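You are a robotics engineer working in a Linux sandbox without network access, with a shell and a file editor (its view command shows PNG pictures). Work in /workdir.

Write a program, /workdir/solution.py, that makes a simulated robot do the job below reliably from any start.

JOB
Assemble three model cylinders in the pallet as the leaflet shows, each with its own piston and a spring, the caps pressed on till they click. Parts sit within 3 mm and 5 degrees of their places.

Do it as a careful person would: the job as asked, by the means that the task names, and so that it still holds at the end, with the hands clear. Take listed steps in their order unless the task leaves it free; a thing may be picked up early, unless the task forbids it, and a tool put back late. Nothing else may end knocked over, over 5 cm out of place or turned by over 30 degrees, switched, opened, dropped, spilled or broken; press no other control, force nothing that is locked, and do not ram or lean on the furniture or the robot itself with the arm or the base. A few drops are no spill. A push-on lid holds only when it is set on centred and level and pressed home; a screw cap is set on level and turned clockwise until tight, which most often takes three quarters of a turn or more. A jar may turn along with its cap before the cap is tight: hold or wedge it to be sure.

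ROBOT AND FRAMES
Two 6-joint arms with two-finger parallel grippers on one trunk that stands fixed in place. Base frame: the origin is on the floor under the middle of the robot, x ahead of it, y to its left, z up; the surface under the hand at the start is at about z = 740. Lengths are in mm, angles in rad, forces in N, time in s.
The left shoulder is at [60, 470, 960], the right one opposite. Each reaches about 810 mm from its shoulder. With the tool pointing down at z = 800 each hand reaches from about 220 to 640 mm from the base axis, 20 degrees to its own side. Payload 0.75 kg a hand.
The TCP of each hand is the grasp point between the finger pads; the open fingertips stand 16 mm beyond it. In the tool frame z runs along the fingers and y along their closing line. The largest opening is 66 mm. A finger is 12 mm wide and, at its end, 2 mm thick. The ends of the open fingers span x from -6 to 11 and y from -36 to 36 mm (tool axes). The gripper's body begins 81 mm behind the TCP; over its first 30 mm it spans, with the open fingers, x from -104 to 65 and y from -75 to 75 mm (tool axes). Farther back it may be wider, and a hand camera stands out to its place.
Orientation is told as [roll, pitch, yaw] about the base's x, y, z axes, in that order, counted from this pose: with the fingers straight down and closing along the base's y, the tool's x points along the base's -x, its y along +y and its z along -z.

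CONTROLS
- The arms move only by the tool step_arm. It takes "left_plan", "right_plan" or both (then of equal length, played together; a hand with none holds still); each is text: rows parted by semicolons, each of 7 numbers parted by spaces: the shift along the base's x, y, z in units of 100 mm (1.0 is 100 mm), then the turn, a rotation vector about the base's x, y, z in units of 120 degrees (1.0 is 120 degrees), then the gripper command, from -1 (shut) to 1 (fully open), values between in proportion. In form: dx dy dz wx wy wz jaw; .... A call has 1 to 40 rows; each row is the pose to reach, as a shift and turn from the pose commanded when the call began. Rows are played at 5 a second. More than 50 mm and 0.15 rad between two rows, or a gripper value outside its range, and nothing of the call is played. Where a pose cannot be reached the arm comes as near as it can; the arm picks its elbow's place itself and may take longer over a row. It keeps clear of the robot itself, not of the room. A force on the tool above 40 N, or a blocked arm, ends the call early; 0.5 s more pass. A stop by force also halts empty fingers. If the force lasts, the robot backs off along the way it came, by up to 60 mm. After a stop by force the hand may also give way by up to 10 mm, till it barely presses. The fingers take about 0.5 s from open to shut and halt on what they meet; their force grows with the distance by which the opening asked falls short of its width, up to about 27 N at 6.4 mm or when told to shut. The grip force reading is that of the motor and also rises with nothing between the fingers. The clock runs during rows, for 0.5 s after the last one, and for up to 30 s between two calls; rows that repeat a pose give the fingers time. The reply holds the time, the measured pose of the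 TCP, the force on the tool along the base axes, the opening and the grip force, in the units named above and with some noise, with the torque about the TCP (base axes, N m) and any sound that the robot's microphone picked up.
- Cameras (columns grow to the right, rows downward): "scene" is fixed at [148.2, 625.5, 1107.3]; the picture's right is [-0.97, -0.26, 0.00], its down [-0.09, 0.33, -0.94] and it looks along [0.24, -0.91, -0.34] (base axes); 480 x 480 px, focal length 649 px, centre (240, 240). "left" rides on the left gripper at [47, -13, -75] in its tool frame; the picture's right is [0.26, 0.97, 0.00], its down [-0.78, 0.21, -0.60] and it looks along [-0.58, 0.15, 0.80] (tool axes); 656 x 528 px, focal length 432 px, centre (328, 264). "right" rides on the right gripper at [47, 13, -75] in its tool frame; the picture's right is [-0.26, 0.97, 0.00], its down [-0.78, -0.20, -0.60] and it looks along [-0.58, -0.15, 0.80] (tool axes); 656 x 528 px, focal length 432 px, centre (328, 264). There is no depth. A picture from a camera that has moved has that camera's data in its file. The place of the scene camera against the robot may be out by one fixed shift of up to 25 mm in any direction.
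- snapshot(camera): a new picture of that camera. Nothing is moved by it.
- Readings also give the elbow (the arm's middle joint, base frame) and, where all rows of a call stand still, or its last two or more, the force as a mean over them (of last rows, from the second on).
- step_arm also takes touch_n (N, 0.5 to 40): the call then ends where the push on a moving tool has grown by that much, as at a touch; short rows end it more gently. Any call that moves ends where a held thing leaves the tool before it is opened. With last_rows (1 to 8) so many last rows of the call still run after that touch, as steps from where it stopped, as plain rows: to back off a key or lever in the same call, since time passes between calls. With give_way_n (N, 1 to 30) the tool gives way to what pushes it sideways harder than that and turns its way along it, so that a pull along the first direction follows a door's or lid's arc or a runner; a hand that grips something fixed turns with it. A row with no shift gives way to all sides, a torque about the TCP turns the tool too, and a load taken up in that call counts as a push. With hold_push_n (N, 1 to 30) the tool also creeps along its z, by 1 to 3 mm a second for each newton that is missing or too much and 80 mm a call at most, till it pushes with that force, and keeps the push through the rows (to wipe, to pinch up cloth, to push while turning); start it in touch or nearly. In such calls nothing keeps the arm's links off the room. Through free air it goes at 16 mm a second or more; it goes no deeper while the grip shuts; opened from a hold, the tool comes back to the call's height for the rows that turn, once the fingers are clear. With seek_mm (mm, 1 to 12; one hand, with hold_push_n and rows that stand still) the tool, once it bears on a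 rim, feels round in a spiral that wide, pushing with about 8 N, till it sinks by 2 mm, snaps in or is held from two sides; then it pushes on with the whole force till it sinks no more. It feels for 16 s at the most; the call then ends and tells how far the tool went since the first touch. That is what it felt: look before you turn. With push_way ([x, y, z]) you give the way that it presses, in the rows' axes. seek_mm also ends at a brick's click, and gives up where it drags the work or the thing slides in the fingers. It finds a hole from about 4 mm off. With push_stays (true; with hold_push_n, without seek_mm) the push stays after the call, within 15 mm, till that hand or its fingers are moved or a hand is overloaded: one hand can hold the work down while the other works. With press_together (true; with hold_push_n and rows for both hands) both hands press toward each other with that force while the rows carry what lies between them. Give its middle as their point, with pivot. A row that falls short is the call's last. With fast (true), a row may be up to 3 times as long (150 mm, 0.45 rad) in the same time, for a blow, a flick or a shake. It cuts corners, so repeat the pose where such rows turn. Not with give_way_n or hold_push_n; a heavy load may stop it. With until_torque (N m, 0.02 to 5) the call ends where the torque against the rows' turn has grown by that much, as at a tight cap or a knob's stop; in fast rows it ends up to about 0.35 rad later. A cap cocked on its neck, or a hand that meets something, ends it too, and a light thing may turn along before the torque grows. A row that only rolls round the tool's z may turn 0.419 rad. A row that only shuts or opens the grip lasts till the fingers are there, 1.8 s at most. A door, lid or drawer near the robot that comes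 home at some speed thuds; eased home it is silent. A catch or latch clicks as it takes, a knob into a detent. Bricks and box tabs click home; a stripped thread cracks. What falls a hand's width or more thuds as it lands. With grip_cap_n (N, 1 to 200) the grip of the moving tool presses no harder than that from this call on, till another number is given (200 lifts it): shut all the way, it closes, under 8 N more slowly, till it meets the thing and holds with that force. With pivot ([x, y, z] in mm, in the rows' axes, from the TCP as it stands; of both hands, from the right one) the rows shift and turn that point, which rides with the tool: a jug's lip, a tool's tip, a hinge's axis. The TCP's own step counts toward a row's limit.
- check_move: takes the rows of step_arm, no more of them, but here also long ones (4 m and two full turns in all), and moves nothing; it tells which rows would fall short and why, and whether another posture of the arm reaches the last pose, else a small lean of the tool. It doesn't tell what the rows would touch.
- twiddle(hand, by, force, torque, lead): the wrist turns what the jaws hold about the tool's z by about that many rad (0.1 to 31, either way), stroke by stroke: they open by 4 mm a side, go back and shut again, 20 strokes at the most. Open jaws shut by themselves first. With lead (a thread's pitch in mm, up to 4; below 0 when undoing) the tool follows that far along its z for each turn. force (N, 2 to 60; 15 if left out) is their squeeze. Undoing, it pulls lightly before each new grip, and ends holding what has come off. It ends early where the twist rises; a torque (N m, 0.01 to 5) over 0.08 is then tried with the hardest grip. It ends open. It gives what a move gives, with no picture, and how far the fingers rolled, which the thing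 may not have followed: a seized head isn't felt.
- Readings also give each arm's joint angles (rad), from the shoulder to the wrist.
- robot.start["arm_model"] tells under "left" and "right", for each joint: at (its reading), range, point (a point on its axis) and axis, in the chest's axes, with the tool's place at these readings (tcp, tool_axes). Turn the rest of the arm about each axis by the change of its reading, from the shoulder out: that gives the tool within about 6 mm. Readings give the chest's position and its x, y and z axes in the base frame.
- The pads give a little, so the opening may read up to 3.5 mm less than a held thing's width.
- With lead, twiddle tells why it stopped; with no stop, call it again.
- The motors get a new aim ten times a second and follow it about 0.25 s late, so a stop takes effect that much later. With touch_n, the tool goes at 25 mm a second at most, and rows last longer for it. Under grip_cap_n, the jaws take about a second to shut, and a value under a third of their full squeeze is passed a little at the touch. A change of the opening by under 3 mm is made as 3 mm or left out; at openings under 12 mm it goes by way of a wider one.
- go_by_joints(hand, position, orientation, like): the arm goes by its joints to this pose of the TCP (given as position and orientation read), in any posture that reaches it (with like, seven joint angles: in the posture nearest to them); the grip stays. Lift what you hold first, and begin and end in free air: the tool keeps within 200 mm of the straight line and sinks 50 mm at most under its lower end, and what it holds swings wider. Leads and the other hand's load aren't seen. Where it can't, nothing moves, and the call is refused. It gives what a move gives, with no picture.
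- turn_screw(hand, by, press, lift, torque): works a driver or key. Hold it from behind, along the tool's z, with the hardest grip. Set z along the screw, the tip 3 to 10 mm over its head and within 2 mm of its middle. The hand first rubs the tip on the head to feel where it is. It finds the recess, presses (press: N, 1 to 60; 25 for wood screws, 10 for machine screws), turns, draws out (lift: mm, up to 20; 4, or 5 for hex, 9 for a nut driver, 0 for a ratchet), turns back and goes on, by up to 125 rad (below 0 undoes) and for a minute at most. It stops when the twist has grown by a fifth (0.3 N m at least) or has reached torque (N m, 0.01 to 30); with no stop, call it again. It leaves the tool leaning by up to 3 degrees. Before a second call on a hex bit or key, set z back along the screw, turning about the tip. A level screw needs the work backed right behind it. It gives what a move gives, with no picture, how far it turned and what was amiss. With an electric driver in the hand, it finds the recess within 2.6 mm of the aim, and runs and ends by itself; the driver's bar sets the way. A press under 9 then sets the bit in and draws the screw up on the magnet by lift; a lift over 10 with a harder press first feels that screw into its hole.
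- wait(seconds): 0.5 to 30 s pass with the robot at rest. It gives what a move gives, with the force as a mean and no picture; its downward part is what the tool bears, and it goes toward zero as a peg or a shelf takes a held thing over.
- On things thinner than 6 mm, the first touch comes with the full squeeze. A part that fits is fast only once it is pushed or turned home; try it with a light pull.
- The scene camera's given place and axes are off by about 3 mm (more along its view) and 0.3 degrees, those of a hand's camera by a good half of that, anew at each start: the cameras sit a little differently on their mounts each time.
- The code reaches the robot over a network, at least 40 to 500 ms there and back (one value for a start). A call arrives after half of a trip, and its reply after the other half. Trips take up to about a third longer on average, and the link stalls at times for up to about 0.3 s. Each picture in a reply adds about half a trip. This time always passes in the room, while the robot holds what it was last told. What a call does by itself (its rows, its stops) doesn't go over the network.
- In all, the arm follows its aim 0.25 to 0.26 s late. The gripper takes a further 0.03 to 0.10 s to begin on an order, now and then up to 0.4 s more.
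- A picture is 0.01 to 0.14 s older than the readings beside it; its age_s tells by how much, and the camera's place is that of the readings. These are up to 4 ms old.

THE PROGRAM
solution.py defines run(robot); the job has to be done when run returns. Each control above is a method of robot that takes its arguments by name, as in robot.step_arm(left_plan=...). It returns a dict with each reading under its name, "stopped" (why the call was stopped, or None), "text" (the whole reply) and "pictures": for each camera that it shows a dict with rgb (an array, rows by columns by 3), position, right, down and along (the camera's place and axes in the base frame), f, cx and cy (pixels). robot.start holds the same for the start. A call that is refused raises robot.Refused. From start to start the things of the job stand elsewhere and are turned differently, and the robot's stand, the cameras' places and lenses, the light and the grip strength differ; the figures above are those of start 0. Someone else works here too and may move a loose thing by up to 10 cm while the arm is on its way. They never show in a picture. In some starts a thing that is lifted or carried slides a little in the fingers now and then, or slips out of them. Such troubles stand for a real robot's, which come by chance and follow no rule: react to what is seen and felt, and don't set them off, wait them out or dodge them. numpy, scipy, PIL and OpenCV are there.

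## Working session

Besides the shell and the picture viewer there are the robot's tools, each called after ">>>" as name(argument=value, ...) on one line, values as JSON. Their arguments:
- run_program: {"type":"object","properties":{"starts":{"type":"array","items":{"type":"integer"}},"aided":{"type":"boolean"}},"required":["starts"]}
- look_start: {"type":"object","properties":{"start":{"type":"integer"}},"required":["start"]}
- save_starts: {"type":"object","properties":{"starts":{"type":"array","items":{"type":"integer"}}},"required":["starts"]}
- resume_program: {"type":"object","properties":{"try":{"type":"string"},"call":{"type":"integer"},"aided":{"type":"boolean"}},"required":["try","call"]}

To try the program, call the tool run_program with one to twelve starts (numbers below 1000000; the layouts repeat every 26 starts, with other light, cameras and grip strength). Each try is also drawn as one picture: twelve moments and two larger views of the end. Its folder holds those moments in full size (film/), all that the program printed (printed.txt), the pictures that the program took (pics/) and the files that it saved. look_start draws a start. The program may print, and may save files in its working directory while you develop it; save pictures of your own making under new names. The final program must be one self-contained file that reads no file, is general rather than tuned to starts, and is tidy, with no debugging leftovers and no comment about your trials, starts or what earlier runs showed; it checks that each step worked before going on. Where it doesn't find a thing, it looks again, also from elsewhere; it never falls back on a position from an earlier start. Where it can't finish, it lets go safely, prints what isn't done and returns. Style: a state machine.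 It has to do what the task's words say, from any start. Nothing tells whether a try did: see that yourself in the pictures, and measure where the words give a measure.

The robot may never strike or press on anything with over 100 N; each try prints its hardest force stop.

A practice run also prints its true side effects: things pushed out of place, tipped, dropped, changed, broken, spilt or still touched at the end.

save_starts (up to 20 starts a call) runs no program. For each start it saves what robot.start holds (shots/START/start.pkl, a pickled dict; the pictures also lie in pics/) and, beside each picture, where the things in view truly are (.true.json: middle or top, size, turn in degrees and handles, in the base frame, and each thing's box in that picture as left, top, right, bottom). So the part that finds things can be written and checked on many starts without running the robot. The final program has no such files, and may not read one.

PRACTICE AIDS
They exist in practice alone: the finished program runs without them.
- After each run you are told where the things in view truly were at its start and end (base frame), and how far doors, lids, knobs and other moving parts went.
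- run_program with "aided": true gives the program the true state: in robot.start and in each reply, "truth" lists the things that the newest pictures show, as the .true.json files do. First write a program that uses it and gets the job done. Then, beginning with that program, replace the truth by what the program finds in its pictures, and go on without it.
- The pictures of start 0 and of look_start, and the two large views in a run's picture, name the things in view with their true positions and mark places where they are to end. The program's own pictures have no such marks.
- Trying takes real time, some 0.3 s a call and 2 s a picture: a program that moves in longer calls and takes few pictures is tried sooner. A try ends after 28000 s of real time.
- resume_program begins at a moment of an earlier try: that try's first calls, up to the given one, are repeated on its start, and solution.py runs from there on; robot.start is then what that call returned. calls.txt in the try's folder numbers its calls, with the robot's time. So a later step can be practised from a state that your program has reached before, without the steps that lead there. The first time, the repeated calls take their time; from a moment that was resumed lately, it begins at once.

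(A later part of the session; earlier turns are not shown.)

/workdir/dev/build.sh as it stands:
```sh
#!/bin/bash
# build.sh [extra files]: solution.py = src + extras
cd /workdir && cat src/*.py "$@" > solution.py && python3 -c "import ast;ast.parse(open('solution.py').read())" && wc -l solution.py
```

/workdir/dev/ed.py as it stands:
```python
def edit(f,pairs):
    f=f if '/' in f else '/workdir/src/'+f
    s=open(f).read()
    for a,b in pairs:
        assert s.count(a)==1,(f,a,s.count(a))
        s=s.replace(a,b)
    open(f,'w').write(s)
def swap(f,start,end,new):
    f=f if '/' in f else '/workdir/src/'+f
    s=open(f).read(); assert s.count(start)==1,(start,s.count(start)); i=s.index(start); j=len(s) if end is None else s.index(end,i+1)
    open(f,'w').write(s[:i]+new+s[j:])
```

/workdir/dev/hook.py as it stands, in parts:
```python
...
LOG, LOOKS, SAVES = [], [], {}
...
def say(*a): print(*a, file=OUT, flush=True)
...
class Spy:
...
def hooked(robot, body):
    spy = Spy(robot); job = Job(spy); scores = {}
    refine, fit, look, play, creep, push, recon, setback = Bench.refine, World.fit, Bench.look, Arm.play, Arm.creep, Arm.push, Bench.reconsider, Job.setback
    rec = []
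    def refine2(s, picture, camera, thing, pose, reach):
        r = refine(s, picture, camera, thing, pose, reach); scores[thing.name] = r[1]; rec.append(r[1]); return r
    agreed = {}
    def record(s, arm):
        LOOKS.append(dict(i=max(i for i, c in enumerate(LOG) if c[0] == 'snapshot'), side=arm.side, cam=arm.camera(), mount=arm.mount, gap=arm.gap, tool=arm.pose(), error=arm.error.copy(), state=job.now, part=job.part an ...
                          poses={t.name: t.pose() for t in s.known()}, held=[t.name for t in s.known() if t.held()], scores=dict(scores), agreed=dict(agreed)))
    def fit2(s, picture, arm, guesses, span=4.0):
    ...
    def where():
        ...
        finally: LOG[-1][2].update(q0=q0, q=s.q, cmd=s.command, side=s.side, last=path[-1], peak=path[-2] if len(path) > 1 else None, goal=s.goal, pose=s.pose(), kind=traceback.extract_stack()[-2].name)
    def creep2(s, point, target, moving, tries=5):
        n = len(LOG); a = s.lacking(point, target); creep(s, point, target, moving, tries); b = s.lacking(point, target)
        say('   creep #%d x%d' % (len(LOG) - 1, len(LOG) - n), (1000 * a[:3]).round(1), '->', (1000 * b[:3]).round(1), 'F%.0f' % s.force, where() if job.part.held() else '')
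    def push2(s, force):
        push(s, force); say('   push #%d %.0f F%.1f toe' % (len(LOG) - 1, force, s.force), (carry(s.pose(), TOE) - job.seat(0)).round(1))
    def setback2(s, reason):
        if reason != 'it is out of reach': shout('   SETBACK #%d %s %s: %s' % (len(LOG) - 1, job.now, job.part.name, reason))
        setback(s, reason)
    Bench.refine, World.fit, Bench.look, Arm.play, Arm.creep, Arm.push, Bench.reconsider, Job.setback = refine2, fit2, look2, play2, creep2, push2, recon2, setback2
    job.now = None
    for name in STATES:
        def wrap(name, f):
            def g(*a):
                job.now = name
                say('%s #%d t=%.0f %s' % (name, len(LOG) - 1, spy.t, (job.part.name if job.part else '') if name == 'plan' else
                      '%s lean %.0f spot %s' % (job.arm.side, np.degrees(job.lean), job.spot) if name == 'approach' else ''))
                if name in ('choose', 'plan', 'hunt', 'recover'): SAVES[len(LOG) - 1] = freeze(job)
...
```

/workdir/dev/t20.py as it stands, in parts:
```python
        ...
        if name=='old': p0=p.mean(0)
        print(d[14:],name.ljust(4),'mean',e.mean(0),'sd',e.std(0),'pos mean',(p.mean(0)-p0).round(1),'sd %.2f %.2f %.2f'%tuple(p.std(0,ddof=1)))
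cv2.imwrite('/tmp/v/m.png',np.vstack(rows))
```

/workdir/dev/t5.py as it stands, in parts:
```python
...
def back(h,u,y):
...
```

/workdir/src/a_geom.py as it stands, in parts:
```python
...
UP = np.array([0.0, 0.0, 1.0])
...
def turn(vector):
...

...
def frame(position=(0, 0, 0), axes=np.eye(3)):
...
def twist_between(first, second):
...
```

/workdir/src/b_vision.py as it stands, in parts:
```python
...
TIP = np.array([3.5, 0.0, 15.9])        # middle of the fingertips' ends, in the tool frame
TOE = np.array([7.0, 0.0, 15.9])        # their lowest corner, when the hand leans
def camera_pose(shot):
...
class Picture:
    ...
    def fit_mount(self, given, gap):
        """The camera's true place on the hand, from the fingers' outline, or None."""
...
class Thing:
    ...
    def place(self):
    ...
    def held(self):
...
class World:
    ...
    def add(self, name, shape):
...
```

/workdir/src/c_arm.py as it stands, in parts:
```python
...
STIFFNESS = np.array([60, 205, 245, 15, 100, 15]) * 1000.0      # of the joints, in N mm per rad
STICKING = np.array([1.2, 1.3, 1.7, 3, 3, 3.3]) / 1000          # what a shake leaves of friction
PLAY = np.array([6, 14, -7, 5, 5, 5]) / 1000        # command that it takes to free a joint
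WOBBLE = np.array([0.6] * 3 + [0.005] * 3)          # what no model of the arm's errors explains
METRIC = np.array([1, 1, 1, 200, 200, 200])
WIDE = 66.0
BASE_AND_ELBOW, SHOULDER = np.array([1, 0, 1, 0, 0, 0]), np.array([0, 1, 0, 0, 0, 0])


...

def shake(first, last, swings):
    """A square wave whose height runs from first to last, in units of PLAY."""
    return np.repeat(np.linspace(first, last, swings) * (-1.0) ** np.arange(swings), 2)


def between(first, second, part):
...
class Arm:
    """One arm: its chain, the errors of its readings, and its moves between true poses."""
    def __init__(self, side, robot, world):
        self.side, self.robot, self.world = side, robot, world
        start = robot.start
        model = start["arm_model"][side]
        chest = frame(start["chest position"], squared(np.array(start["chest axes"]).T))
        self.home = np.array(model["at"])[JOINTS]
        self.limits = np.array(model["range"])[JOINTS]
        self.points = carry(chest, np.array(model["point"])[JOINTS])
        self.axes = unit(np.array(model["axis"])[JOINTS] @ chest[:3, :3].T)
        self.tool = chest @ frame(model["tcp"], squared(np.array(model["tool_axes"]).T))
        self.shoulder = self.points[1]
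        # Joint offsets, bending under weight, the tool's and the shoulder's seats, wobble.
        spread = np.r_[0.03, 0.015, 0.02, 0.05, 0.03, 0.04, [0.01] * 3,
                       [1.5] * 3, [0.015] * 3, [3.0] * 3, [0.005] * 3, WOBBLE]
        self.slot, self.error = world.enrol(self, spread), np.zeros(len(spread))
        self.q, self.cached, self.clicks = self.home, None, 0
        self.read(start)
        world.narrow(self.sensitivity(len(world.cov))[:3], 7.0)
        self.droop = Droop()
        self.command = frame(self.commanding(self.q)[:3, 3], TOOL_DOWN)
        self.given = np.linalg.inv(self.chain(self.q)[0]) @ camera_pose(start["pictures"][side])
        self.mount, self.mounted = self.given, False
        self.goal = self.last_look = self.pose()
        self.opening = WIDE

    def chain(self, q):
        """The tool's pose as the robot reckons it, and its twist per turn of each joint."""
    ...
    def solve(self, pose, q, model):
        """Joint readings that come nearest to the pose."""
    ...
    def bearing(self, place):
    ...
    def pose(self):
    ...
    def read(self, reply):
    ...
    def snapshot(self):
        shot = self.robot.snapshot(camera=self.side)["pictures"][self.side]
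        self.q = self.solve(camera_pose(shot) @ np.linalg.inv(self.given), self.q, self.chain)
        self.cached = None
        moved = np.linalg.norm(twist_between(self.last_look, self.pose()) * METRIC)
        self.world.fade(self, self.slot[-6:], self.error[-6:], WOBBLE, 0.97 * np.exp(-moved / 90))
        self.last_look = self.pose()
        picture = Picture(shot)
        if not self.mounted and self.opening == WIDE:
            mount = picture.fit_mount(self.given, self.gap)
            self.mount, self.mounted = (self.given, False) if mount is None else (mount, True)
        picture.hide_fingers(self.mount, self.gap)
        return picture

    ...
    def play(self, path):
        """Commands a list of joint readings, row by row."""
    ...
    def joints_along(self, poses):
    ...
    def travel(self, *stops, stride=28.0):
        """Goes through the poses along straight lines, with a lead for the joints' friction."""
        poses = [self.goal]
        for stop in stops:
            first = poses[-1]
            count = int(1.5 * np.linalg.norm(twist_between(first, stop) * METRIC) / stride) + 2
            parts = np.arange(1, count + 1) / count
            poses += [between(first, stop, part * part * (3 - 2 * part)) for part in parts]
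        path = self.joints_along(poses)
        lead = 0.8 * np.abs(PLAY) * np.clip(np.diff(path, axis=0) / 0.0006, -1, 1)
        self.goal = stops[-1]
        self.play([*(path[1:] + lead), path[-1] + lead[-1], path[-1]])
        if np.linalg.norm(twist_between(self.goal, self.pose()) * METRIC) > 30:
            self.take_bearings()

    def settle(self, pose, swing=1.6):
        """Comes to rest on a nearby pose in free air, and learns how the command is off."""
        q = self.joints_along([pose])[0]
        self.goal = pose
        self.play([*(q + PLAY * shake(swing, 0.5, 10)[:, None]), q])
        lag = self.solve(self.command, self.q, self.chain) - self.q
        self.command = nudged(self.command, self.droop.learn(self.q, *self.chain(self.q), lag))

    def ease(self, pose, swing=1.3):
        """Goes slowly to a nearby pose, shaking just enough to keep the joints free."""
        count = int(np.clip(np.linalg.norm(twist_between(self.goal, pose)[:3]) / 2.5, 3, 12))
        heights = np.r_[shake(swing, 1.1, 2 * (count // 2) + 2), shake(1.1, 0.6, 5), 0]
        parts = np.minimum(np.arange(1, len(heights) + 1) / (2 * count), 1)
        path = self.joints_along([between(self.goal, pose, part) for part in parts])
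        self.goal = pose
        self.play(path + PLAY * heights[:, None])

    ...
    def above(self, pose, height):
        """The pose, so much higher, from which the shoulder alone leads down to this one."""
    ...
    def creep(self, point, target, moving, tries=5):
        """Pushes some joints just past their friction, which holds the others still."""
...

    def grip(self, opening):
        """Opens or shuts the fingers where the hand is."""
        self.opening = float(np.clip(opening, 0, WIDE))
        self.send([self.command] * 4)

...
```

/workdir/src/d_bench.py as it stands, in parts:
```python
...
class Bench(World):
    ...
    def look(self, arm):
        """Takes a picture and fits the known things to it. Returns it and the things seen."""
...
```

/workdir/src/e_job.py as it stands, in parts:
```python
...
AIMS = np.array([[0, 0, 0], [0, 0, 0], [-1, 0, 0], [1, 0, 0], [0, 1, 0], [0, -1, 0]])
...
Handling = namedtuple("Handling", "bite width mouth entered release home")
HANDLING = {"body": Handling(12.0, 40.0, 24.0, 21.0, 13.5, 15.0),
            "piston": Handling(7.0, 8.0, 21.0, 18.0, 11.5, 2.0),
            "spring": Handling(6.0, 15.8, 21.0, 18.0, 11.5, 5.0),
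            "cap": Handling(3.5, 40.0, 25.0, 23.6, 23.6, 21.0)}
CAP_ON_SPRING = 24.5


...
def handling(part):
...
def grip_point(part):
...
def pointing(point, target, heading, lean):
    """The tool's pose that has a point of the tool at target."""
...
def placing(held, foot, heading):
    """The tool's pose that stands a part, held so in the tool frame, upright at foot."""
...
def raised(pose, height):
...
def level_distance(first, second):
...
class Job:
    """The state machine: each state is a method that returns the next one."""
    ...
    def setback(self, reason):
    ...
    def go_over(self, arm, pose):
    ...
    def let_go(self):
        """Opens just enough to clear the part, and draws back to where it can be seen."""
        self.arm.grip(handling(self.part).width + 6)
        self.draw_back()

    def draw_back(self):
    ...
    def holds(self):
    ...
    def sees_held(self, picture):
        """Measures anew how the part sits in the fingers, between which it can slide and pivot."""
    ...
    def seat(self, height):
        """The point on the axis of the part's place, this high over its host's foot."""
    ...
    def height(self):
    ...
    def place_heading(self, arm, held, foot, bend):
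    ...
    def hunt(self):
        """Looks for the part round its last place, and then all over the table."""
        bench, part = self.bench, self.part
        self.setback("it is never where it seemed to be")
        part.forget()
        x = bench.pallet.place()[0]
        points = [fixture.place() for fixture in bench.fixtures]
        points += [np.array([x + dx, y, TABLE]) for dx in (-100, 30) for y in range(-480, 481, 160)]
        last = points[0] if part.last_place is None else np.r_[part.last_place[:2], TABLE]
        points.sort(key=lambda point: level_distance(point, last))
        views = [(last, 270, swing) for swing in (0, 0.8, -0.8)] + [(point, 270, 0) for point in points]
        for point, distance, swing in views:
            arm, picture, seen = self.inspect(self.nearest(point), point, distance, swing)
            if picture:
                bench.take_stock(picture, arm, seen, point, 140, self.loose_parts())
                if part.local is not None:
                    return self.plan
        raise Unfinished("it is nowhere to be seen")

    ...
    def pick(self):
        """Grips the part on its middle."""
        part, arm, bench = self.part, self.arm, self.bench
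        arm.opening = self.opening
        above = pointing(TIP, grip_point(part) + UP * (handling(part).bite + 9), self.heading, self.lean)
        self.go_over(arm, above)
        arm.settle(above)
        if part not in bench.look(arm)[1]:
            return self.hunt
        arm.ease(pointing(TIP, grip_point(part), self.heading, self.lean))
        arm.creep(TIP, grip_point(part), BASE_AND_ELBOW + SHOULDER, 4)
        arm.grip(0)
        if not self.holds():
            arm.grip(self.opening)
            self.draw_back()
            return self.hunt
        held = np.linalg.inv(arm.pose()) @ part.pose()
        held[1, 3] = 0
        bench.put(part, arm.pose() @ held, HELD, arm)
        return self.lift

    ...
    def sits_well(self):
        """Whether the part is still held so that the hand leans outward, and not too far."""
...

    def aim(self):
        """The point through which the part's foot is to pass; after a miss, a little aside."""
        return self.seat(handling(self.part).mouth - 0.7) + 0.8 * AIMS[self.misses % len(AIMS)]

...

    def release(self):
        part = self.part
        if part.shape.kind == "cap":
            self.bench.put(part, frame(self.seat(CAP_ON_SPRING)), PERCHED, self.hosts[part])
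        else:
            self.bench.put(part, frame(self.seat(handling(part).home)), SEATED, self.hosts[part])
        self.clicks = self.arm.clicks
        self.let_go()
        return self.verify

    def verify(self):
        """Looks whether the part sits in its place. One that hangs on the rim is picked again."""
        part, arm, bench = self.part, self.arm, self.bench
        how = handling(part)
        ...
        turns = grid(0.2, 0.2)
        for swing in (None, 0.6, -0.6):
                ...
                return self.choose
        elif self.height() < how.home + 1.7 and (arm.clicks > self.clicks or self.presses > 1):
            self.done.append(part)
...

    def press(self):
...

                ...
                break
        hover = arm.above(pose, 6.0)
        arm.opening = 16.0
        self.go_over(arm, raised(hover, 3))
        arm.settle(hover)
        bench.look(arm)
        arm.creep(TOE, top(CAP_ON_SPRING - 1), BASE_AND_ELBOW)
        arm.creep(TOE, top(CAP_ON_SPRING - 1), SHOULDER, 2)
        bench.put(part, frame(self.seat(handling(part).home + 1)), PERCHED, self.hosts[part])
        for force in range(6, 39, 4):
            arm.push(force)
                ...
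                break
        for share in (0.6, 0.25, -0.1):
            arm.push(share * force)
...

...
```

View /tmp/v/m.png

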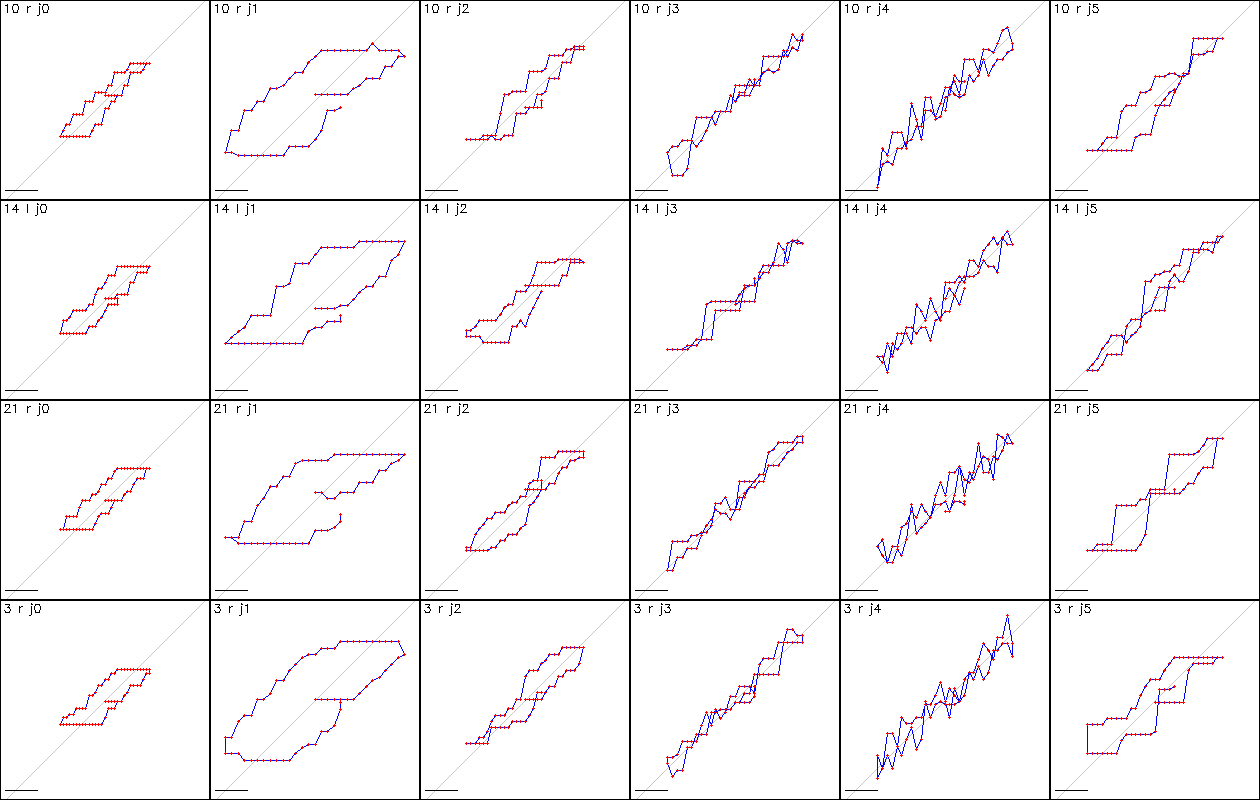

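```bash
cd /workdir && for s in 5 14 10; do awk '/^plan.*cap of/{p=1} p' runs/010_start$s/log.txt | grep -E "^(release|verify|press)|push|!!|MOVED|SETBACK|look.*gap (6[0-9]|1[0-9]).*off|x2" | cut -c1-125 | grep -v -E "^(release|verify|press)" | sed -e 's/part //; s/  */ /g'; echo; done | head -120
```

```text
 creep #556 x2 [-0. 7.2 -0. ] -> [-1.1 -0.5 -0.7] F3 off[-0.6 -0.1 23.1] sl0.3
 look #561 r n7 gap 66.0 s0.90 a0.95 host s0.36 a0.90 d[-0. 0.4 -0.4 0. 0.4] off[-0. 0.4 24.1] sl0.4
 look #564 r n4 gap 15.7 s0.83 a0.84 host s0.41 a0.97 d[ 0.1 -0. -0.1 0.1 -0.1] off[ 0. 0.4 24. ] sl0.3
 creep #567 x2 [ 0.3 3.2 -0.2] -> [ 0.4 5.2 -9.9] F4 
 push #568 6 F2.7 toe [-1.2 -2.2 32.4]
 push #569 10 F7.1 toe [-1.3 -2.4 32. ]
 push #570 14 F12.9 toe [-1.1 -2.2 31.9]
 !! #571 None snap
 push #571 18 F16.0 toe [-0.9 -2.2 30.7]
 push #572 11 F10.8 toe [-0.8 -2.1 30.8]
 push #573 4 F2.6 toe [-0.9 -2.4 31.1]
 push #574 -2 F1.7 toe [-1.4 -3.1 31.1]
 look #577 r n5 gap 66.0 s0.91 a0.89 host s0.35 a0.77 d[-0.5 -0.3 -0.2 0. 0.4] off[-0.5 -0.3 21.8] sl0.4
 creep #620 x2 [ 0. 25.6 0. ] -> [-0.3 2.7 -4.2] F3 off[-0.9 0.3 23.8] sl0.9
 look #625 r n7 gap 66.0 s0.91 a0.97 host s0.24 a-1.00 d[-0.4 -0.1 -0.6 0. 0.3] off[-0.4 -0.1 23.9] sl0.3
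 look #628 r n3 gap 15.9 s0.87 a0.91 host s0.20 a-1.00 d[ 0. 0. -0.1 -0. -0.1] off[-0.4 -0.1 23.8] sl0.3
 creep #633 x2 [-0.3 14.8 0.2] -> [-0.7 1.9 -5.5] F1 
 push #634 6 F2.2 toe [-1.2 -0.4 31.8]
 push #635 10 F7.3 toe [-0.8 -0.4 31. ]
 push #636 14 F15.3 toe [-0.4 0. 30.8]
 !! #637 None snap
 push #637 18 F18.8 toe [-0.4 0. 29.9]
 push #638 11 F11.3 toe [-0.3 0.1 30. ]
 push #639 4 F3.3 toe [-0.9 -0.6 30.3]
 push #640 -2 F1.5 toe [-0.5 -0.1 31.3]
 look #643 r n5 gap 66.0 s0.89 a0.95 host s0.27 a-1.00 d[-0.3 -0.1 -0.6 -0.2 0.1] off[-0.3 -0.1 21.4] sl0.2
 creep #679 x2 [ 0. 28.4 0. ] -> [-2.7 1.3 0.2] F2 off[-0.9 0.7 24.3] sl1.3
 look #684 r n4 gap 66.0 s0.90 a0.92 host s0.28 a-1.00 d[ 0.7 -0.2 -1.3 -0. -0.1] off[ 0.7 -0.2 23.2] sl0.2
 look #687 r n3 gap 15.9 s0.82 a0.81 host s0.34 a0.55 d[ 0.1 0.1 0.2 -0.2 0.3] off[ 0.8 -0. 23.5] sl0.3
 creep #692 x2 [-0.2 14.9 0.3] -> [-0.7 0.5 0.9] F1 
 push #693 6 F1.8 toe [-0.1 0.5 31.8]
 push #694 10 F8.0 toe [-0.1 0.1 31.1]
 push #695 14 F13.5 toe [-0.1 0.1 31. ]
 !! #696 None snap
 push #696 18 F18.0 toe [ 0.2 0.5 29.9]
 push #697 11 F10.6 toe [ 0.3 0.4 30. ]
 push #698 4 F5.4 toe [ 0.4 0.7 30.1]
 push #699 -2 F1.7 toe [ 0.7 0.7 30.8]
 look #702 r n4 gap 66.0 s0.89 a0.87 host s0.37 a0.46 d[ 0.4 -0.4 -0.3 -0.1 0.7] off[ 0.4 -0.4 21.7] sl0.7

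 creep #911 x2 [ 0. 19. 0.] -> [-0.5 3.1 -1.9] F2 off[-0.6 0.2 24.7] sl1.0
 look #916 r n4 gap 66.0 s0.92 a0.89 host s0.30 a0.54 d[-0.3 -0.4 -0.1 0.3 0.1] off[-0.3 -0.4 24.4] sl0.3
 look #919 r n2 gap 16.4 s0.88 a0.88 host s0.27 a-1.00 d[ 0. -0. 0. -0.1 0. ] off[-0.2 -0.5 24.4] sl0.3
 creep #926 x2 [ 0.3 21.7 -1.6] -> [-0.4 5. -5.6] F3 
 push #927 6 F3.3 toe [-0.7 -1.1 33.3]
 push #928 10 F8.1 toe [-0.9 -1.2 32.6]
 push #929 14 F14.2 toe [-0.9 -1.2 32.4]
 !! #930 None snap
 push #930 18 F17.1 toe [-0.7 -0.9 31.4]
 push #931 11 F12.2 toe [-0.5 -0.6 31.4]
 push #932 4 F4.3 toe [-0.5 -0.6 31.7]
 push #933 -2 F1.9 toe [-0.2 -0.9 33.3]
 look #936 r n3 gap 66.0 s0.93 a0.86 host s0.00 a-1.00 d[-0.5 -0.8 -0.3 0.8 -0.1] off[-0.5 -0.8 21.7] sl0.8
 look #977 r n3 gap 66.0 s0.91 a0.88 host s0.30 a0.65 d[-0. 0. -1. -0.1 -0.3] off[-0. 0. 23.5] sl0.3
 look #980 r n2 gap 16.4 s0.87 a0.81 host s0.30 a-1.00 d[-0.1 -0.1 0. 0. 0.2] off[-0.1 -0.1 23.5] sl0.1
 creep #986 x2 [ 0.2 15.4 -0.3] -> [ 0.2 2. -3.7] F1 
 push #987 6 F2.3 toe [-0.4 -1. 32.3]
 push #988 10 F6.6 toe [-1. -1.5 32. ]
 push #989 14 F13.3 toe [-0.8 -1.1 32. ]
 !! #990 None snap
 push #990 18 F15.5 toe [-0.6 -1. 30.6]
 push #991 11 F11.3 toe [-0.5 -0.7 30.7]
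 push #992 4 F4.6 toe [-0.7 -0.9 30.8]
 push #993 -2 F2.2 toe [-1.3 -1.1 31.3]
 look #996 r n3 gap 66.0 s0.91 a0.77 host s0.37 a0.70 d[ 0.2 0.1 -0.6 -0. 0.1] off[ 0.2 0.1 21.4] sl0.1

 creep #1126 x2 [ 1.2 25.8 -2.7] -> [ 0.3 28.1 -0.5] F1 off[ 3.4 2.8 39.8] sl0.8
 creep #1134 x2 [ 0. 38.8 0. ] -> [ 0.2 7.3 -12.9] F3 off[-3.1 -3.5 23.8] sl3.2
 look #1139 r n3 gap 65.9 s0.76 a0.79 host s0.16 a-1.00 d[-1.8 -2.8 -1.8 -0.5 -0.9] off[-1.8 -2.8 22.7] sl1.1
 SETBACK #1139 verify cap of the silver cylinder: it would not sit in its place
 creep #1163 x2 [ 0. 13. 0.] -> [-0.9 0.4 -2.5] F1 off[-0.9 -0.2 23.1] sl0.9
 look #1168 r n5 gap 65.9 s0.90 a0.87 host s0.38 a0.76 d[ 0. 0.4 -0.9 -0.5 -0.8] off[ 0. 0.4 23.6] sl1.0
 look #1171 r n3 gap 16.1 s0.85 a0.73 host s0.34 a0.86 d[-0. -0.1 -0. 0.1 0.2] off[ 0. 0.3 23.6] sl0.8
 creep #1177 x2 [ 0.4 19.9 0.6] -> [ 1. 4.8 -6.2] F2 
 push #1178 6 F1.9 toe [-1.8 -2.5 32. ]
 push #1179 10 F6.9 toe [-1.9 -2.8 31.4]
 push #1180 14 F13.5 toe [-1.8 -2.7 31. ]
 !! #1181 None snap
 push #1181 18 F16.9 toe [-1.8 -2.3 30.2]
 push #1182 11 F10.2 toe [-1.7 -2. 30.4]
 push #1183 4 F4.2 toe [-1.7 -1.9 30.6]
 push #1184 -2 F2.1 toe [-1.3 -2.1 30.7]
 look #1187 r n4 gap 65.9 s0.90 a0.77 host s0.37 a0.64 d[-0.2 0.2 -0.8 -0. -0.5] off[-0.2 0.2 21.2] sl0.5
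```

```bash
cd /workdir && python3 - <<'E'
import sys; sys.path.insert(0,'dev')
from ed import *
edit('src/c_arm.py',[
("""STICKING = np.array([1.2, 1.3, 1.7, 3, 3, 3.3]) / 1000          # what a shake leaves of friction
PLAY = np.array([6, 14, -7, 5, 5, 5]) / 1000        # command that it takes to free a joint
""","""STICKING = np.array([0.9, 1.6, 1.8, 1.8, 2.6, 2.0]) / 1000      # what a shake leaves of friction
PLAY = np.array([4, 13, -5.5, 4, 4, 5]) / 1000      # command that it takes to free a joint
"""),
("""BASE_AND_ELBOW, SHOULDER = np.array([1, 0, 1, 0, 0, 0]), np.array([0, 1, 0, 0, 0, 0])
""",""),
('''def shake(first, last, swings):
    """A square wave whose height runs from first to last, in units of PLAY."""
    return np.repeat(np.linspace(first, last, swings) * (-1.0) ** np.arange(swings), 2)
''','''def shake(first, last, waves):
    """Rows of joint offsets: waves whose height runs from first to last times PLAY."""
    rows = 6 * waves
    return np.outer(np.linspace(first, last, rows) * np.sin((np.arange(rows) + 0.5) * np.pi / 3), PLAY)
'''),
("""        self.q = self.solve(camera_pose(shot) @ np.linalg.inv(self.given), self.q, self.chain)
        self.cached = None
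""",""),
("""            mount = picture.fit_mount(self.given, self.gap)
            self.mount, self.mounted = (self.given, False) if mount is None else (mount, True)
""","""            mount = picture.fit_mount(self.mount, self.gap)
            if mount is not None:
                self.mount, self.mounted = mount, True
"""),
("""        self.given = np.linalg.inv(self.chain(self.q)[0]) @ camera_pose(start["pictures"][side])
        self.mount, self.mounted = self.given, False
""","""        self.mount = np.linalg.inv(self.chain(self.q)[0]) @ camera_pose(start["pictures"][side])
        self.mounted = False
"""),
("def settle(self, pose, swing=1.6):","def settle(self, pose, swing=1.7):"),
("self.play([*(q + PLAY * shake(swing, 0.5, 10)[:, None]), q])","self.play([*(q + shake(swing, 0.3, 5)), q])"),
("lead = 0.8 * np.abs(PLAY)","lead = 0.85 * np.abs(PLAY)"),
])
swap('src/c_arm.py','    def ease(self','    def grip(self','''    def ease(self, pose, swing=1.15):
        """Goes slowly to a nearby pose, shaking just enough to keep the joints free."""
        waves = int(np.clip(np.linalg.norm(twist_between(self.goal, pose)[:3]) / 5, 2, 4))
        offsets = np.r_[shake(swing, swing, waves), shake(swing, 0.4, 2), np.zeros((1, 6))]
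        parts = np.minimum(np.arange(1, len(offsets) + 1) / (6 * waves), 1)
        path = self.joints_along([between(self.goal, pose, part) for part in parts])
        self.goal = pose
        self.play(path + offsets)

''')
edit('src/e_job.py',[
("""HANDLING = {"body": Handling(12.0, 40.0, 24.0, 21.0, 13.5, 15.0),
            "piston": Handling(7.0, 8.0, 21.0, 18.0, 11.5, 2.0),
            "spring": Handling(6.0, 15.8, 21.0, 18.0, 11.5, 5.0),
            "cap": Handling(3.5, 40.0, 25.0, 23.6, 23.6, 21.0)}
CAP_ON_SPRING = 24.5
""","""HANDLING = {"body": Handling(12.0, 40.0, 24.0, 22.0, 13.5, 15.0),
            "piston": Handling(7.0, 8.0, 21.0, 18.8, 14.5, 2.0),
            "spring": Handling(6.0, 15.8, 21.0, 18.8, 13.5, 5.0),
            "cap": Handling(3.5, 40.0, 25.0, 24.8, 24.8, 21.0)}
CAP_ON_SPRING = 24.0
"""),
("""        self.arm.grip(handling(self.part).width + 6)
        self.draw_back()
""","""        arm, opening = self.arm, handling(self.part).width + 6
        for _ in range(3):
            arm.grip(opening)
            if arm.gap > opening - 1.5:
                break
            arm.grip(opening - 4)
            arm.ease(raised(arm.goal, 3))
        self.draw_back()
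"""),
('''"""Opens just enough to clear the part, and draws back to where it can be seen."""''',
 '''"""Opens just enough to clear the part (higher up, if the fingers jam) and draws back."""'''),
("""        arm.ease(pointing(TIP, grip_point(part), self.heading, self.lean))
        arm.creep(TIP, grip_point(part), BASE_AND_ELBOW + SHOULDER, 4)
""","""        grip = pointing(TIP, grip_point(part), self.heading, self.lean)
        arm.ease(grip)
        for _ in range(2):
            if np.linalg.norm(arm.pose()[:3, 3] - grip[:3, 3]) > 1.0:
                arm.settle(grip, 1.4)
"""),
("""        self.setback("it is never where it seemed to be")
""","""        self.setback("it is never where it seemed to be")
"""),
("""        elif self.height() < how.home + 1.7 and""","""        elif self.height() < how.home + 1.6 and"""),
("""        hover = arm.above(pose, 6.0)
        arm.opening = 16.0
        self.go_over(arm, raised(hover, 3))
        arm.settle(hover)
        bench.look(arm)
        arm.creep(TOE, top(CAP_ON_SPRING - 1), BASE_AND_ELBOW)
        arm.creep(TOE, top(CAP_ON_SPRING - 1), SHOULDER, 2)
""","""        arm.opening = 16.0
        self.go_over(arm, raised(pose, 8))
        arm.settle(raised(pose, 6))
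        bench.look(arm)
        arm.ease(frame(top(CAP_ON_SPRING - 1.5) - pose[:3, :3] @ TOE, pose[:3, :3]))
"""),
("for force in range(6, 39, 4):","for force in range(8, 39, 4):"),
("for share in (0.6, 0.25, -0.1):","for share in (0.4, -0.1):"),
])
swap('src/e_job.py','    def aim(self):','    def release(self):','''    def aimed(self, height):
        """The tool's pose that has the part at this height on its axis; after misses, beside it."""
        return placing(self.part.local, self.seat(height) + 0.8 * AIMS[self.misses % len(AIMS)], self.heading)

    def align(self):
        """Brings the part to rest just over the mouth, by eye."""
        part, arm, bench = self.part, self.arm, self.bench
        self.heading = self.place_heading(arm, part.local, self.seat(handling(part).release), 0.3)
        if self.heading is None or not self.sits_well():
            return self.put_aside
        hover = handling(part).mouth + 5
        self.go_over(arm, self.aimed(hover + 3))
        for attempt in range(4):
            arm.settle(self.aimed(hover))
            if not self.holds():
                return self.recover
            if not self.sees_held(bench.look(arm)[0]):
                break
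            miss = twist_between(arm.pose(), self.aimed(hover))
            if np.linalg.norm(miss[:2]) < 1.1 + 0.3 * attempt and np.linalg.norm(miss[3:]) < 0.03:
                return self.insert
            if np.linalg.norm(miss * METRIC) > 12:
                break
        self.setback("it could not be lined up")
        return self.bring

    def insert(self):
        """Lowers the part lightly into the mouth and, if it enters, leads it down."""
        arm, how = self.arm, handling(self.part)
        arm.goal = self.aimed(how.mouth + 5)
        for depth in (2.0, 3.5):
            arm.ease(self.aimed(how.entered - depth))
            off = level_distance(self.part.place(), self.seat(0))
            if self.height() < how.entered or off > 1.8:
                break
        if self.height() > how.entered or off > 3.0:
            self.misses += 1
            self.setback("it would not go in")
            arm.ease(self.aimed(how.mouth + 7))
            return self.align
        if how.release < how.entered:
            arm.ease(placing(self.part.local, self.seat(how.release), self.heading))
        return self.release

''')
s=open('dev/hook.py').read()
s=s.replace("play, creep, push,","play, ease, push,").replace("Arm.play, Arm.creep, Arm.push","Arm.play, Arm.ease, Arm.push").replace("play2, creep2, push2","play2, ease2, push2")
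i=s.index("    def creep2"); j=s.index("    def push2")
s=s[:i]+'''    def ease2(s, *a):
        ease(s, *a)
        say('   ease #%d err' % (len(LOG) - 1), (s.pose()[:3, 3] - s.goal[:3, 3]).round(1), 'F%.0f' % s.force, where() if job.part.held() else '')
'''+s[j:]
open('dev/hook.py','w').write(s)
E
cat > dev/x3.py <<'E'
insert0 = Job.insert
TRIED = set()
def insert(self):
    part, arm = self.part, self.arm; how = handling(part)
    if part.shape.kind == 'cap' or part in TRIED: return insert0(self)
    TRIED.add(part); OLD = np.array([6, 14, -7, 5, 5, 5]) / 1000
    sq = lambda a, b, n: np.outer(np.repeat(np.linspace(a, b, n) * (-1.0) ** np.arange(n), 2), OLD)
    for v in np.random.permutation(5):
        top, low = self.aimed(how.mouth + 5), self.aimed(how.entered - 2)
        way = np.sign(np.diff(arm.joints_along([top, low]), axis=0)) * [0, 1, 1, 0, 0, 0] * np.abs(PLAY)
        n, off = {0: (6, np.r_[sq(1.3, 1.1, 4), sq(1.1, .6, 5)]), 1: (12, np.r_[shake(1.15, 1.15, 2), shake(1.15, .4, 2)]), 2: (12, np.r_[shake(1.6, 1.6, 2), shake(1.6, .4, 2)]),
                  3: (12, np.r_[shake(1.15, 1.15, 2), shake(1.15, .4, 2)] * [0, 1, 1, 0, 1, 0]), 4: (10, np.repeat(way * 0.95, 14, 0))}[v]
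        off = np.r_[off, np.zeros((1, 6))]; before = part.place() - self.seat(0)
        path = arm.joints_along([between(top, low, p) for p in np.minimum(np.arange(1, len(off) + 1) / n, 1)]); arm.goal = low; arm.play(path + off)
        b = arm.bearing(part.place()); R = turn(-UP * b)
        say('PECK', v, part.shape.kind, part.shape.colour, arm.side, '%.2f %.2f %.2f' % tuple(R @ before - UP * how.mouth), '%.2f %.2f %.2f' % tuple(R @ (part.place() - self.seat(how.mouth))))
        arm.travel(self.aimed(how.mouth + 7), stride=6); arm.settle(self.aimed(how.mouth + 5))
    return self.align
Job.insert = insert
E
dev/build.sh dev/hook.py dev/x3.py
```

```text
1729 solution.py
```

>>> run_program(starts=[10,14,21,2], aided=true)

```text
start 10: the program ran to its end; ended at 2240 s after 642 calls; force stops 0; side effects: none; picture: runs/012_start10/film.png
truly, at the start (base frame, mm): wide-bore body middle [504.0, 150.0, 757.0], turned 91.0 degrees; wide piston middle [436.0, 204.0, 754.0], turned 91.0 degrees; return spring middle [434.0, -319.0, 751.0], turned 120.0 degrees; narrow-bore body middle [502.0, 260.0, 757.0], turned 91.0 degrees; narrow piston middle [437.0, 149.0, 754.0], turned 91.0 degrees; return spring middle [438.0, -230.0, 751.0], turned 90.0 degrees; wide-bore body middle [503.0, 205.0, 757.0], turned 91.0 degrees; wide piston middle [427.0, 264.0, 754.0], turned -78.0 degrees; return spring middle [438.0, -285.0, 751.0], turned 90.0 degrees; cylinder cap middle [505.0, -285.0, 759.0], turned 90.0 degrees; cylinder cap middle [505.0, -340.0, 759.0], turned 90.0 degrees; cylinder cap middle [505.0, -230.0, 759.0], turned 90.0 degrees; assembly pallet middle [478.0, -40.0, 752.0], turned -90.0 degrees; upper coils middle [438.0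, -230.0, 759.0], slid to 0.0 (shut 0.0, open 8.0); upper coils middle [438.0, -285.0, 759.0], slid to 0.0 (shut 0.0, open 8.0); upper coils middle [434.0, -319.0, 759.0], slid to 0.0 (shut 0.0, open 8.0)
truly, at the end (base frame, mm): wide-bore body middle [478.0, 25.0, 767.0], turned 78.0 degrees; return spring middle [478.0, 24.0, 765.0], turned 147.0 degrees; narrow-bore body middle [477.0, -40.0, 767.0], turned 64.0 degrees; return spring middle [478.0, -105.0, 765.0], turned 99.0 degrees; wide-bore body middle [478.0, -104.0, 767.0], turned 36.0 degrees; wide piston middle [478.0, -104.0, 766.0], turned -136.0 degrees; return spring middle [478.0, -39.0, 766.0], turned 110.0 degrees; cylinder cap middle [478.0, 25.0, 781.0], turned 101.0 degrees; cylinder cap middle [478.0, -104.0, 781.0], turned 119.0 degrees; cylinder cap middle [491.0, -243.0, 756.0], turned 95.0 degrees; green parts tray middle [472.0, -286.0, 749.0], turned -90.0 degrees; shirt basket middle [600.0, 495.0, 765.0], turned -90.0 degrees; blue parts tray middle [471.0, 204.0, 746.0], turned -89.0 degrees; blue t-shirt middle [602.0, -569.0, 780.0], its own corners (two of the hem, then the upper outer ends) [[647.0, -628.0, 745.0], [598.0, -592.0, 745.0], [609.0, -470.0, 745.0], [685.0, -607.0, 745.0]], the middle of its top edge [595.0, -544.0, 801.0], 17% lying open; shirt basket middle [600.0, -565.0, 765.0], turned -90.0 degrees; upper coils middle [478.0, -105.0, 771.0], slid to 2.4 (shut 0.0, open 8.0)
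truly, parts that move: upper coils slides from 0 (shut) to 8 (open) mm: 0 at the start, 0 to 2.5 on the way, 2.4 at the end
   SETBACK #106 insert black body: it would not go in
   MOVED #253 align piston of the black cylinder 0.48->0.76 d[ 1.1 -0.2 -0.7 -0.2 -6.3] off[-0.4  0.1 25.9] sl6.7
   SETBACK #253 align piston of the black cylinder: it could not be lined up
   SETBACK #253 put_aside piston of the black cylinder: it would not stay straight in the fingers
   SETBACK #277 insert piston of the black cylinder: it would not go in
   SETBACK #284 insert piston of the black cylinder: it would not go in
   SETBACK #290 insert piston of the black cylinder: it would not go in
   SETBACK #295 insert piston of the black cylinder: it would not go in
   SETBACK #301 insert piston of the black cylinder: it would not go in
   SETBACK #310 insert piston of the black cylinder: it would not go in
   SETBACK #315 insert piston of the black cylinder: it would not go in
   SETBACK #428 hunt spring of the black cylinder: it is never where it seemed to be
   !! #558 stopped in row 4 (right hand): the held thing left the tool; the commanded pose is now the measured one None
   SETBACK #560 recover cap of the black cylinder: the hand was stopped again and again
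   SETBACK #560 hunt cap of the black cylinder: it is never where it seemed to be
   SETBACK #564 hunt cap of the black cylinder: it is never where it seemed to be
   SETBACK #568 hunt cap of the black cylinder: it is never where it seemed to be
   SETBACK #572 hunt cap of the black cylinder: it is never where it seemed to be
   SETBACK #576 hunt cap of the black cylinder: it is never where it seemed to be
   SETBACK #580 hunt cap of the black cylinder: it is never where it seemed to be
   SETBACK #584 hunt cap of the black cylinder: it is never where it seemed to be
   SETBACK #588 hunt cap of the black cylinder: it is never where it seemed to be
   SETBACK #592 hunt cap of the black cylinder: it is never where it seemed to be
   SETBACK #596 hunt cap of the black cylinder: it is never where it seemed to be
   SETBACK #600 hunt cap of the black cylinder: it is never where it seemed to be
   SETBACK #604 hunt cap of the black cylinder: it is never where it seemed to be
   SETBACK #608 hunt cap of the black cylinder: it is never where it seemed to be
Not done: the cap of the black cylinder is not fitted (it is never where it seemed to be).
calls 643 t 2240 cpu 128

start 14: the program ran to its end; ended at 2124 s after 607 calls; force stops 0; side effects: none; picture: runs/012_start14/film.png
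truly, at the start (base frame, mm): wide-bore body middle [405.0, 100.0, 757.0], turned 90.0 degrees; wide piston middle [355.0, 154.0, 754.0], turned -35.0 degrees; return spring middle [346.0, -390.0, 751.0], turned 86.0 degrees; narrow-bore body middle [405.0, 210.0, 757.0], turned 90.0 degrees; narrow piston middle [338.0, 100.0, 754.0], turned 90.0 degrees; return spring middle [353.0, -280.0, 751.0], turned 86.0 degrees; wide-bore body middle [405.0, 155.0, 757.0], turned 90.0 degrees; wide piston middle [338.0, 210.0, 754.0], turned 90.0 degrees; return spring middle [349.0, -335.0, 751.0], turned 86.0 degrees; cylinder cap middle [416.0, -340.0, 759.0], turned 86.0 degrees; cylinder cap middle [413.0, -394.0, 759.0], turned 86.0 degrees; cylinder cap middle [420.0, -285.0, 759.0], turned 86.0 degrees; assembly pallet middle [378.0, -90.0, 752.0], turned -90.0 degrees; upper coils middle [353.0, -280.0, 759.0], slid to 0.0 (shut 0.0, open 8.0); blue parts tray middle [373.0, 155.0, 746.0], turned -90.0 degrees; upper coils middle [349.0, -335.0, 759.0], slid to 0.0 (shut 0.0, open 8.0)
truly, at the end (base frame, mm): wide-bore body middle [378.0, -25.0, 767.0], turned 79.0 degrees; wide piston middle [378.0, -153.0, 766.0], turned -88.0 degrees; return spring middle [379.0, -25.0, 765.0], turned 124.0 degrees; narrow-bore body middle [378.0, -90.0, 767.0], turned 46.0 degrees; narrow piston middle [377.0, -90.0, 766.0], turned 77.0 degrees; return spring middle [378.0, -154.0, 765.0], turned 101.0 degrees; wide-bore body middle [378.0, -154.0, 767.0], turned 45.0 degrees; wide piston middle [378.0, -26.0, 766.0], turned 86.0 degrees; return spring middle [378.0, -90.0, 765.0], turned 110.0 degrees; cylinder cap middle [378.0, -25.0, 781.0], turned 103.0 degrees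; cylinder cap middle [378.0, -90.0, 781.0], turned 124.0 degrees; cylinder cap middle [378.0, -154.0, 781.0], turned 104.0 degrees; green parts tray middle [382.0, -338.0, 749.0], turned -94.0 degrees; blue t-shirt middle [502.0, -619.0, 780.0], its own corners (two of the hem, then the upper outer ends) [[546.0, -678.0, 745.0], [498.0, -642.0, 745.0], [509.0, -520.0, 745.0], [585.0, -658.0, 745.0]], the middle of its top edge [495.0, -594.0, 801.0], 17% lying open; shirt basket middle [500.0, -615.0, 765.0], turned -90.0 degrees; upper coils middle [378.0, -154.0, 771.0], slid to 2.4 (shut 0.0, open 8.0)
truly, parts that move: upper coils slides from 0 (shut) to 8 (open) mm: 0 at the start, 0 to 2.5 on the way, 2.4 at the end
   SETBACK #56 insert red body: it would not go in
   SETBACK #76 put_aside black body: it would not stay straight in the fingers
   SETBACK #180 insert silver body: it would not go in
   SETBACK #232 insert piston of the red cylinder: it would not go in
   SETBACK #239 insert piston of the red cylinder: it would not go in
   SETBACK #244 insert piston of the red cylinder: it would not go in
   SETBACK #251 insert piston of the red cylinder: it would not go in
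   SETBACK #308 hunt piston of the silver cylinder: it is never where it seemed to be
   SETBACK #366 insert piston of the silver cylinder: it would not go in
   SETBACK #372 insert piston of the silver cylinder: it would not go in
All three cylinders are assembled.
calls 608 t 2124 cpu 119

start 21: the program ran to its end; ended at 2095 s after 575 calls; force stops 0; side effects: none; picture: runs/012_start21/film.png
truly, at the start (base frame, mm): wide-bore body middle [407.0, 48.0, 757.0], turned 92.0 degrees; wide piston middle [338.0, 101.0, 754.0], turned 92.0 degrees; return spring middle [338.0, -440.0, 751.0], turned 90.0 degrees; narrow-bore body middle [404.0, 158.0, 757.0], turned 92.0 degrees; narrow piston middle [364.0, 52.0, 754.0], turned -116.0 degrees; wide-bore body middle [405.0, 103.0, 757.0], turned 92.0 degrees; wide piston middle [332.0, 140.0, 754.0], turned -103.0 degrees; return spring middle [338.0, -385.0, 751.0], turned 90.0 degrees; cylinder cap middle [405.0, -385.0, 759.0], turned 90.0 degrees; cylinder cap middle [405.0, -440.0, 759.0], turned 90.0 degrees; cylinder cap middle [405.0, -330.0, 759.0], turned 90.0 degrees; blue parts tray middle [373.0, 102.0, 746.0], turned -88.0 degrees; assembly pallet middle [378.0, -140.0, 752.0], turned -90.0 degrees; upper coils middle [338.0, -385.0, 759.0], slid to 0.0 (shut 0.0, open 8.0); green parts tray middle [373.0, -385.0, 749.0], turned -90.0 degrees; upper coils middle [338.0, -440.0, 759.0], slid to 0.0 (shut 0.0, open 8.0)
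truly, at the end (base frame, mm): wide-bore body middle [378.0, -77.0, 767.0], turned 83.0 degrees; narrow-bore body middle [378.0, -140.0, 767.0], turned 55.0 degrees; wide-bore body middle [378.0, -204.0, 767.0], turned 53.0 degrees; wide piston middle [378.0, -77.0, 766.0], turned -109.0 degrees; cylinder cap middle [378.0, -77.0, 781.0], turned 143.0 degrees; cylinder cap middle [378.0, -204.0, 781.0], turned 125.0 degrees; cylinder cap middle [378.0, -140.0, 781.0], turned 113.0 degrees; green parts tray middle [373.0, -385.0, 749.0], turned -90.0 degrees; shirt basket middle [500.0, 395.0, 765.0], turned -90.0 degrees; blue t-shirt middle [502.0, -669.0, 780.0], its own corners (two of the hem, then the upper outer ends) [[546.0, -728.0, 745.0], [498.0, -692.0, 745.0], [509.0, -570.0, 745.0], [585.0, -708.0, 745.0]], the middle of its top edge [495.0, -644.0, 801.0], 17% lying open; shirt basket middle [500.0, -665.0, 765.0], turned -90.0 degrees; assembly pallet middle [378.0, -140.0, 752.0], turned -90.0 degrees; blue parts tray middle [373.0, 102.0, 746.0], turned -88.0 degrees; leaflet middle [637.0, -101.0, 873.0], turned -100.0 degrees
truly, parts that move: upper coils slides from 0 (shut) to 8 (open) mm: 0 at the start, 0 to 2.5 on the way, 2.4 at the end
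   SETBACK #280 insert piston of the silver cylinder: it would not go in
   SETBACK #285 insert piston of the silver cylinder: it would not go in
   SETBACK #290 insert piston of the silver cylinder: it would not go in
   SETBACK #297 insert piston of the silver cylinder: it would not go in
   SETBACK #383 insert spring of the black cylinder: it would not go in
   SETBACK #388 insert spring of the black cylinder: it would not go in
   SETBACK #393 insert spring of the black cylinder: it would not go in
   SETBACK #398 insert spring of the black cylinder: it would not go in
   SETBACK #403 insert spring of the black cylinder: it would not go in
   SETBACK #448 insert spring of the silver cylinder: it would not go in
   SETBACK #476 insert cap of the red cylinder: it would not go in
All three cylinders are assembled.
calls 576 t 2095 cpu 108

start 2: the program ran to its end; ended at 1977 s after 576 calls; force stops 0; side effects: none; picture: runs/012_start2/film.png
truly, at the start (base frame, mm): wide-bore body middle [405.0, 100.0, 757.0], turned 90.0 degrees; wide piston middle [338.0, 155.0, 754.0], turned 90.0 degrees; return spring middle [338.0, -368.0, 751.0], turned -10.0 degrees; narrow-bore body middle [405.0, 210.0, 757.0], turned 90.0 degrees; narrow piston middle [338.0, 100.0, 754.0], turned 90.0 degrees; return spring middle [338.0, -280.0, 751.0], turned 90.0 degrees; wide-bore body middle [405.0, 155.0, 757.0], turned 90.0 degrees; wide piston middle [338.0, 210.0, 754.0], turned 90.0 degrees; return spring middle [338.0, -335.0, 751.0], turned 90.0 degrees; cylinder cap middle [405.0, -335.0, 759.0], turned 90.0 degrees; cylinder cap middle [405.0, -390.0, 759.0], turned 90.0 degrees; cylinder cap middle [405.0, -280.0, 759.0], turned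 90.0 degrees; assembly pallet middle [378.0, -90.0, 752.0], turned -90.0 degrees; blue parts tray middle [373.0, 155.0, 746.0], turned -90.0 degrees; upper coils middle [338.0, -280.0, 759.0], slid to 0.0 (shut 0.0, open 8.0); upper coils middle [338.0, -335.0, 759.0], slid to 0.0 (shut 0.0, open 8.0)
truly, at the end (base frame, mm): wide-bore body middle [377.0, -26.0, 767.0], turned 78.0 degrees; wide piston middle [378.0, -26.0, 766.0], turned 86.0 degrees; return spring middle [378.0, -26.0, 765.0], turned 24.0 degrees; narrow-bore body middle [377.0, -90.0, 767.0], turned 67.0 degrees; narrow piston middle [377.0, -90.0, 766.0], turned 82.0 degrees; return spring middle [377.0, -153.0, 765.0], turned 103.0 degrees; wide-bore body middle [378.0, -154.0, 767.0], turned 53.0 degrees; wide piston middle [378.0, -154.0, 766.0], turned 46.0 degrees; return spring middle [378.0, -89.0, 765.0], turned 109.0 degrees; cylinder cap middle [377.0, -90.0, 781.0], turned 103.0 degrees; cylinder cap middle [378.0, -154.0, 781.0], turned 122.0 degrees; cylinder cap middle [377.0, -26.0, 781.0], turned 115.0 degrees; green parts tray middle [371.0, -334.0, 749.0], turned -90.0 degrees; blue t-shirt middle [502.0, -619.0, 780.0], its own corners (two of the hem, then the upper outer ends) [[546.0, -678.0, 745.0], [498.0, -642.0, 745.0], [509.0, -520.0, 745.0], [585.0, -658.0, 745.0]], the middle of its top edge [495.0, -594.0, 801.0], 17% lying open; shirt basket middle [500.0, -615.0, 765.0], turned -90.0 degrees; upper coils middle [377.0, -153.0, 771.0], slid to 2.4 (shut 0.0, open 8.0)
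truly, parts that move: upper coils slides from 0 (shut) to 8 (open) mm: 0 at the start, 0 to 2.5 on the way, 2.4 at the end
   MOVED #36 align red body 0.57->0.82 d[-0.1  0.2  2.4  0.3  1.2] off[ 0.4  0.3 27.3] sl0.9
   MOVED #154 align silver body 0.45->0.61 d[ 2.2  0.4  0.2 -1.5  4.2] off[-2.3 -2.  28.2] sl3.7
   SETBACK #154 align silver body: it could not be lined up
   MOVED #156 bring silver body 0.50->0.63 d[-2.2 -0.7  3.   0.9 -2.3] off[ 1.9  2.1 47.4] sl2.2
   MOVED #159 align silver body 0.24->0.69 d[ 1.2  0.1  3.9 -0.  -0.1] off[-0.  -1.  24.7] sl0.2
   SETBACK #200 insert piston of the red cylinder: it would not go in
   SETBACK #250 insert piston of the black cylinder: it would not go in
   SETBACK #356 insert spring of the red cylinder: it would not go in
   MOVED #402 align spring of the black cylinder 0.48->0.74 d[ -1.9  -0.4   3.7   1.7 -16.3] off[ 1.2  2.7 22. ] sl16.3
   SETBACK #402 align spring of the black cylinder: it could not be lined up
   SETBACK #402 put_aside spring of the black cylinder: it would not stay straight in the fingers
   MOVED #404 set_down spring of the black cylinder 0.59->0.71 d[ 2.3  0.  -3.2 -0.9 10.9]
All three cylinders are assembled.
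calls 577 t 1977 cpu 110
```

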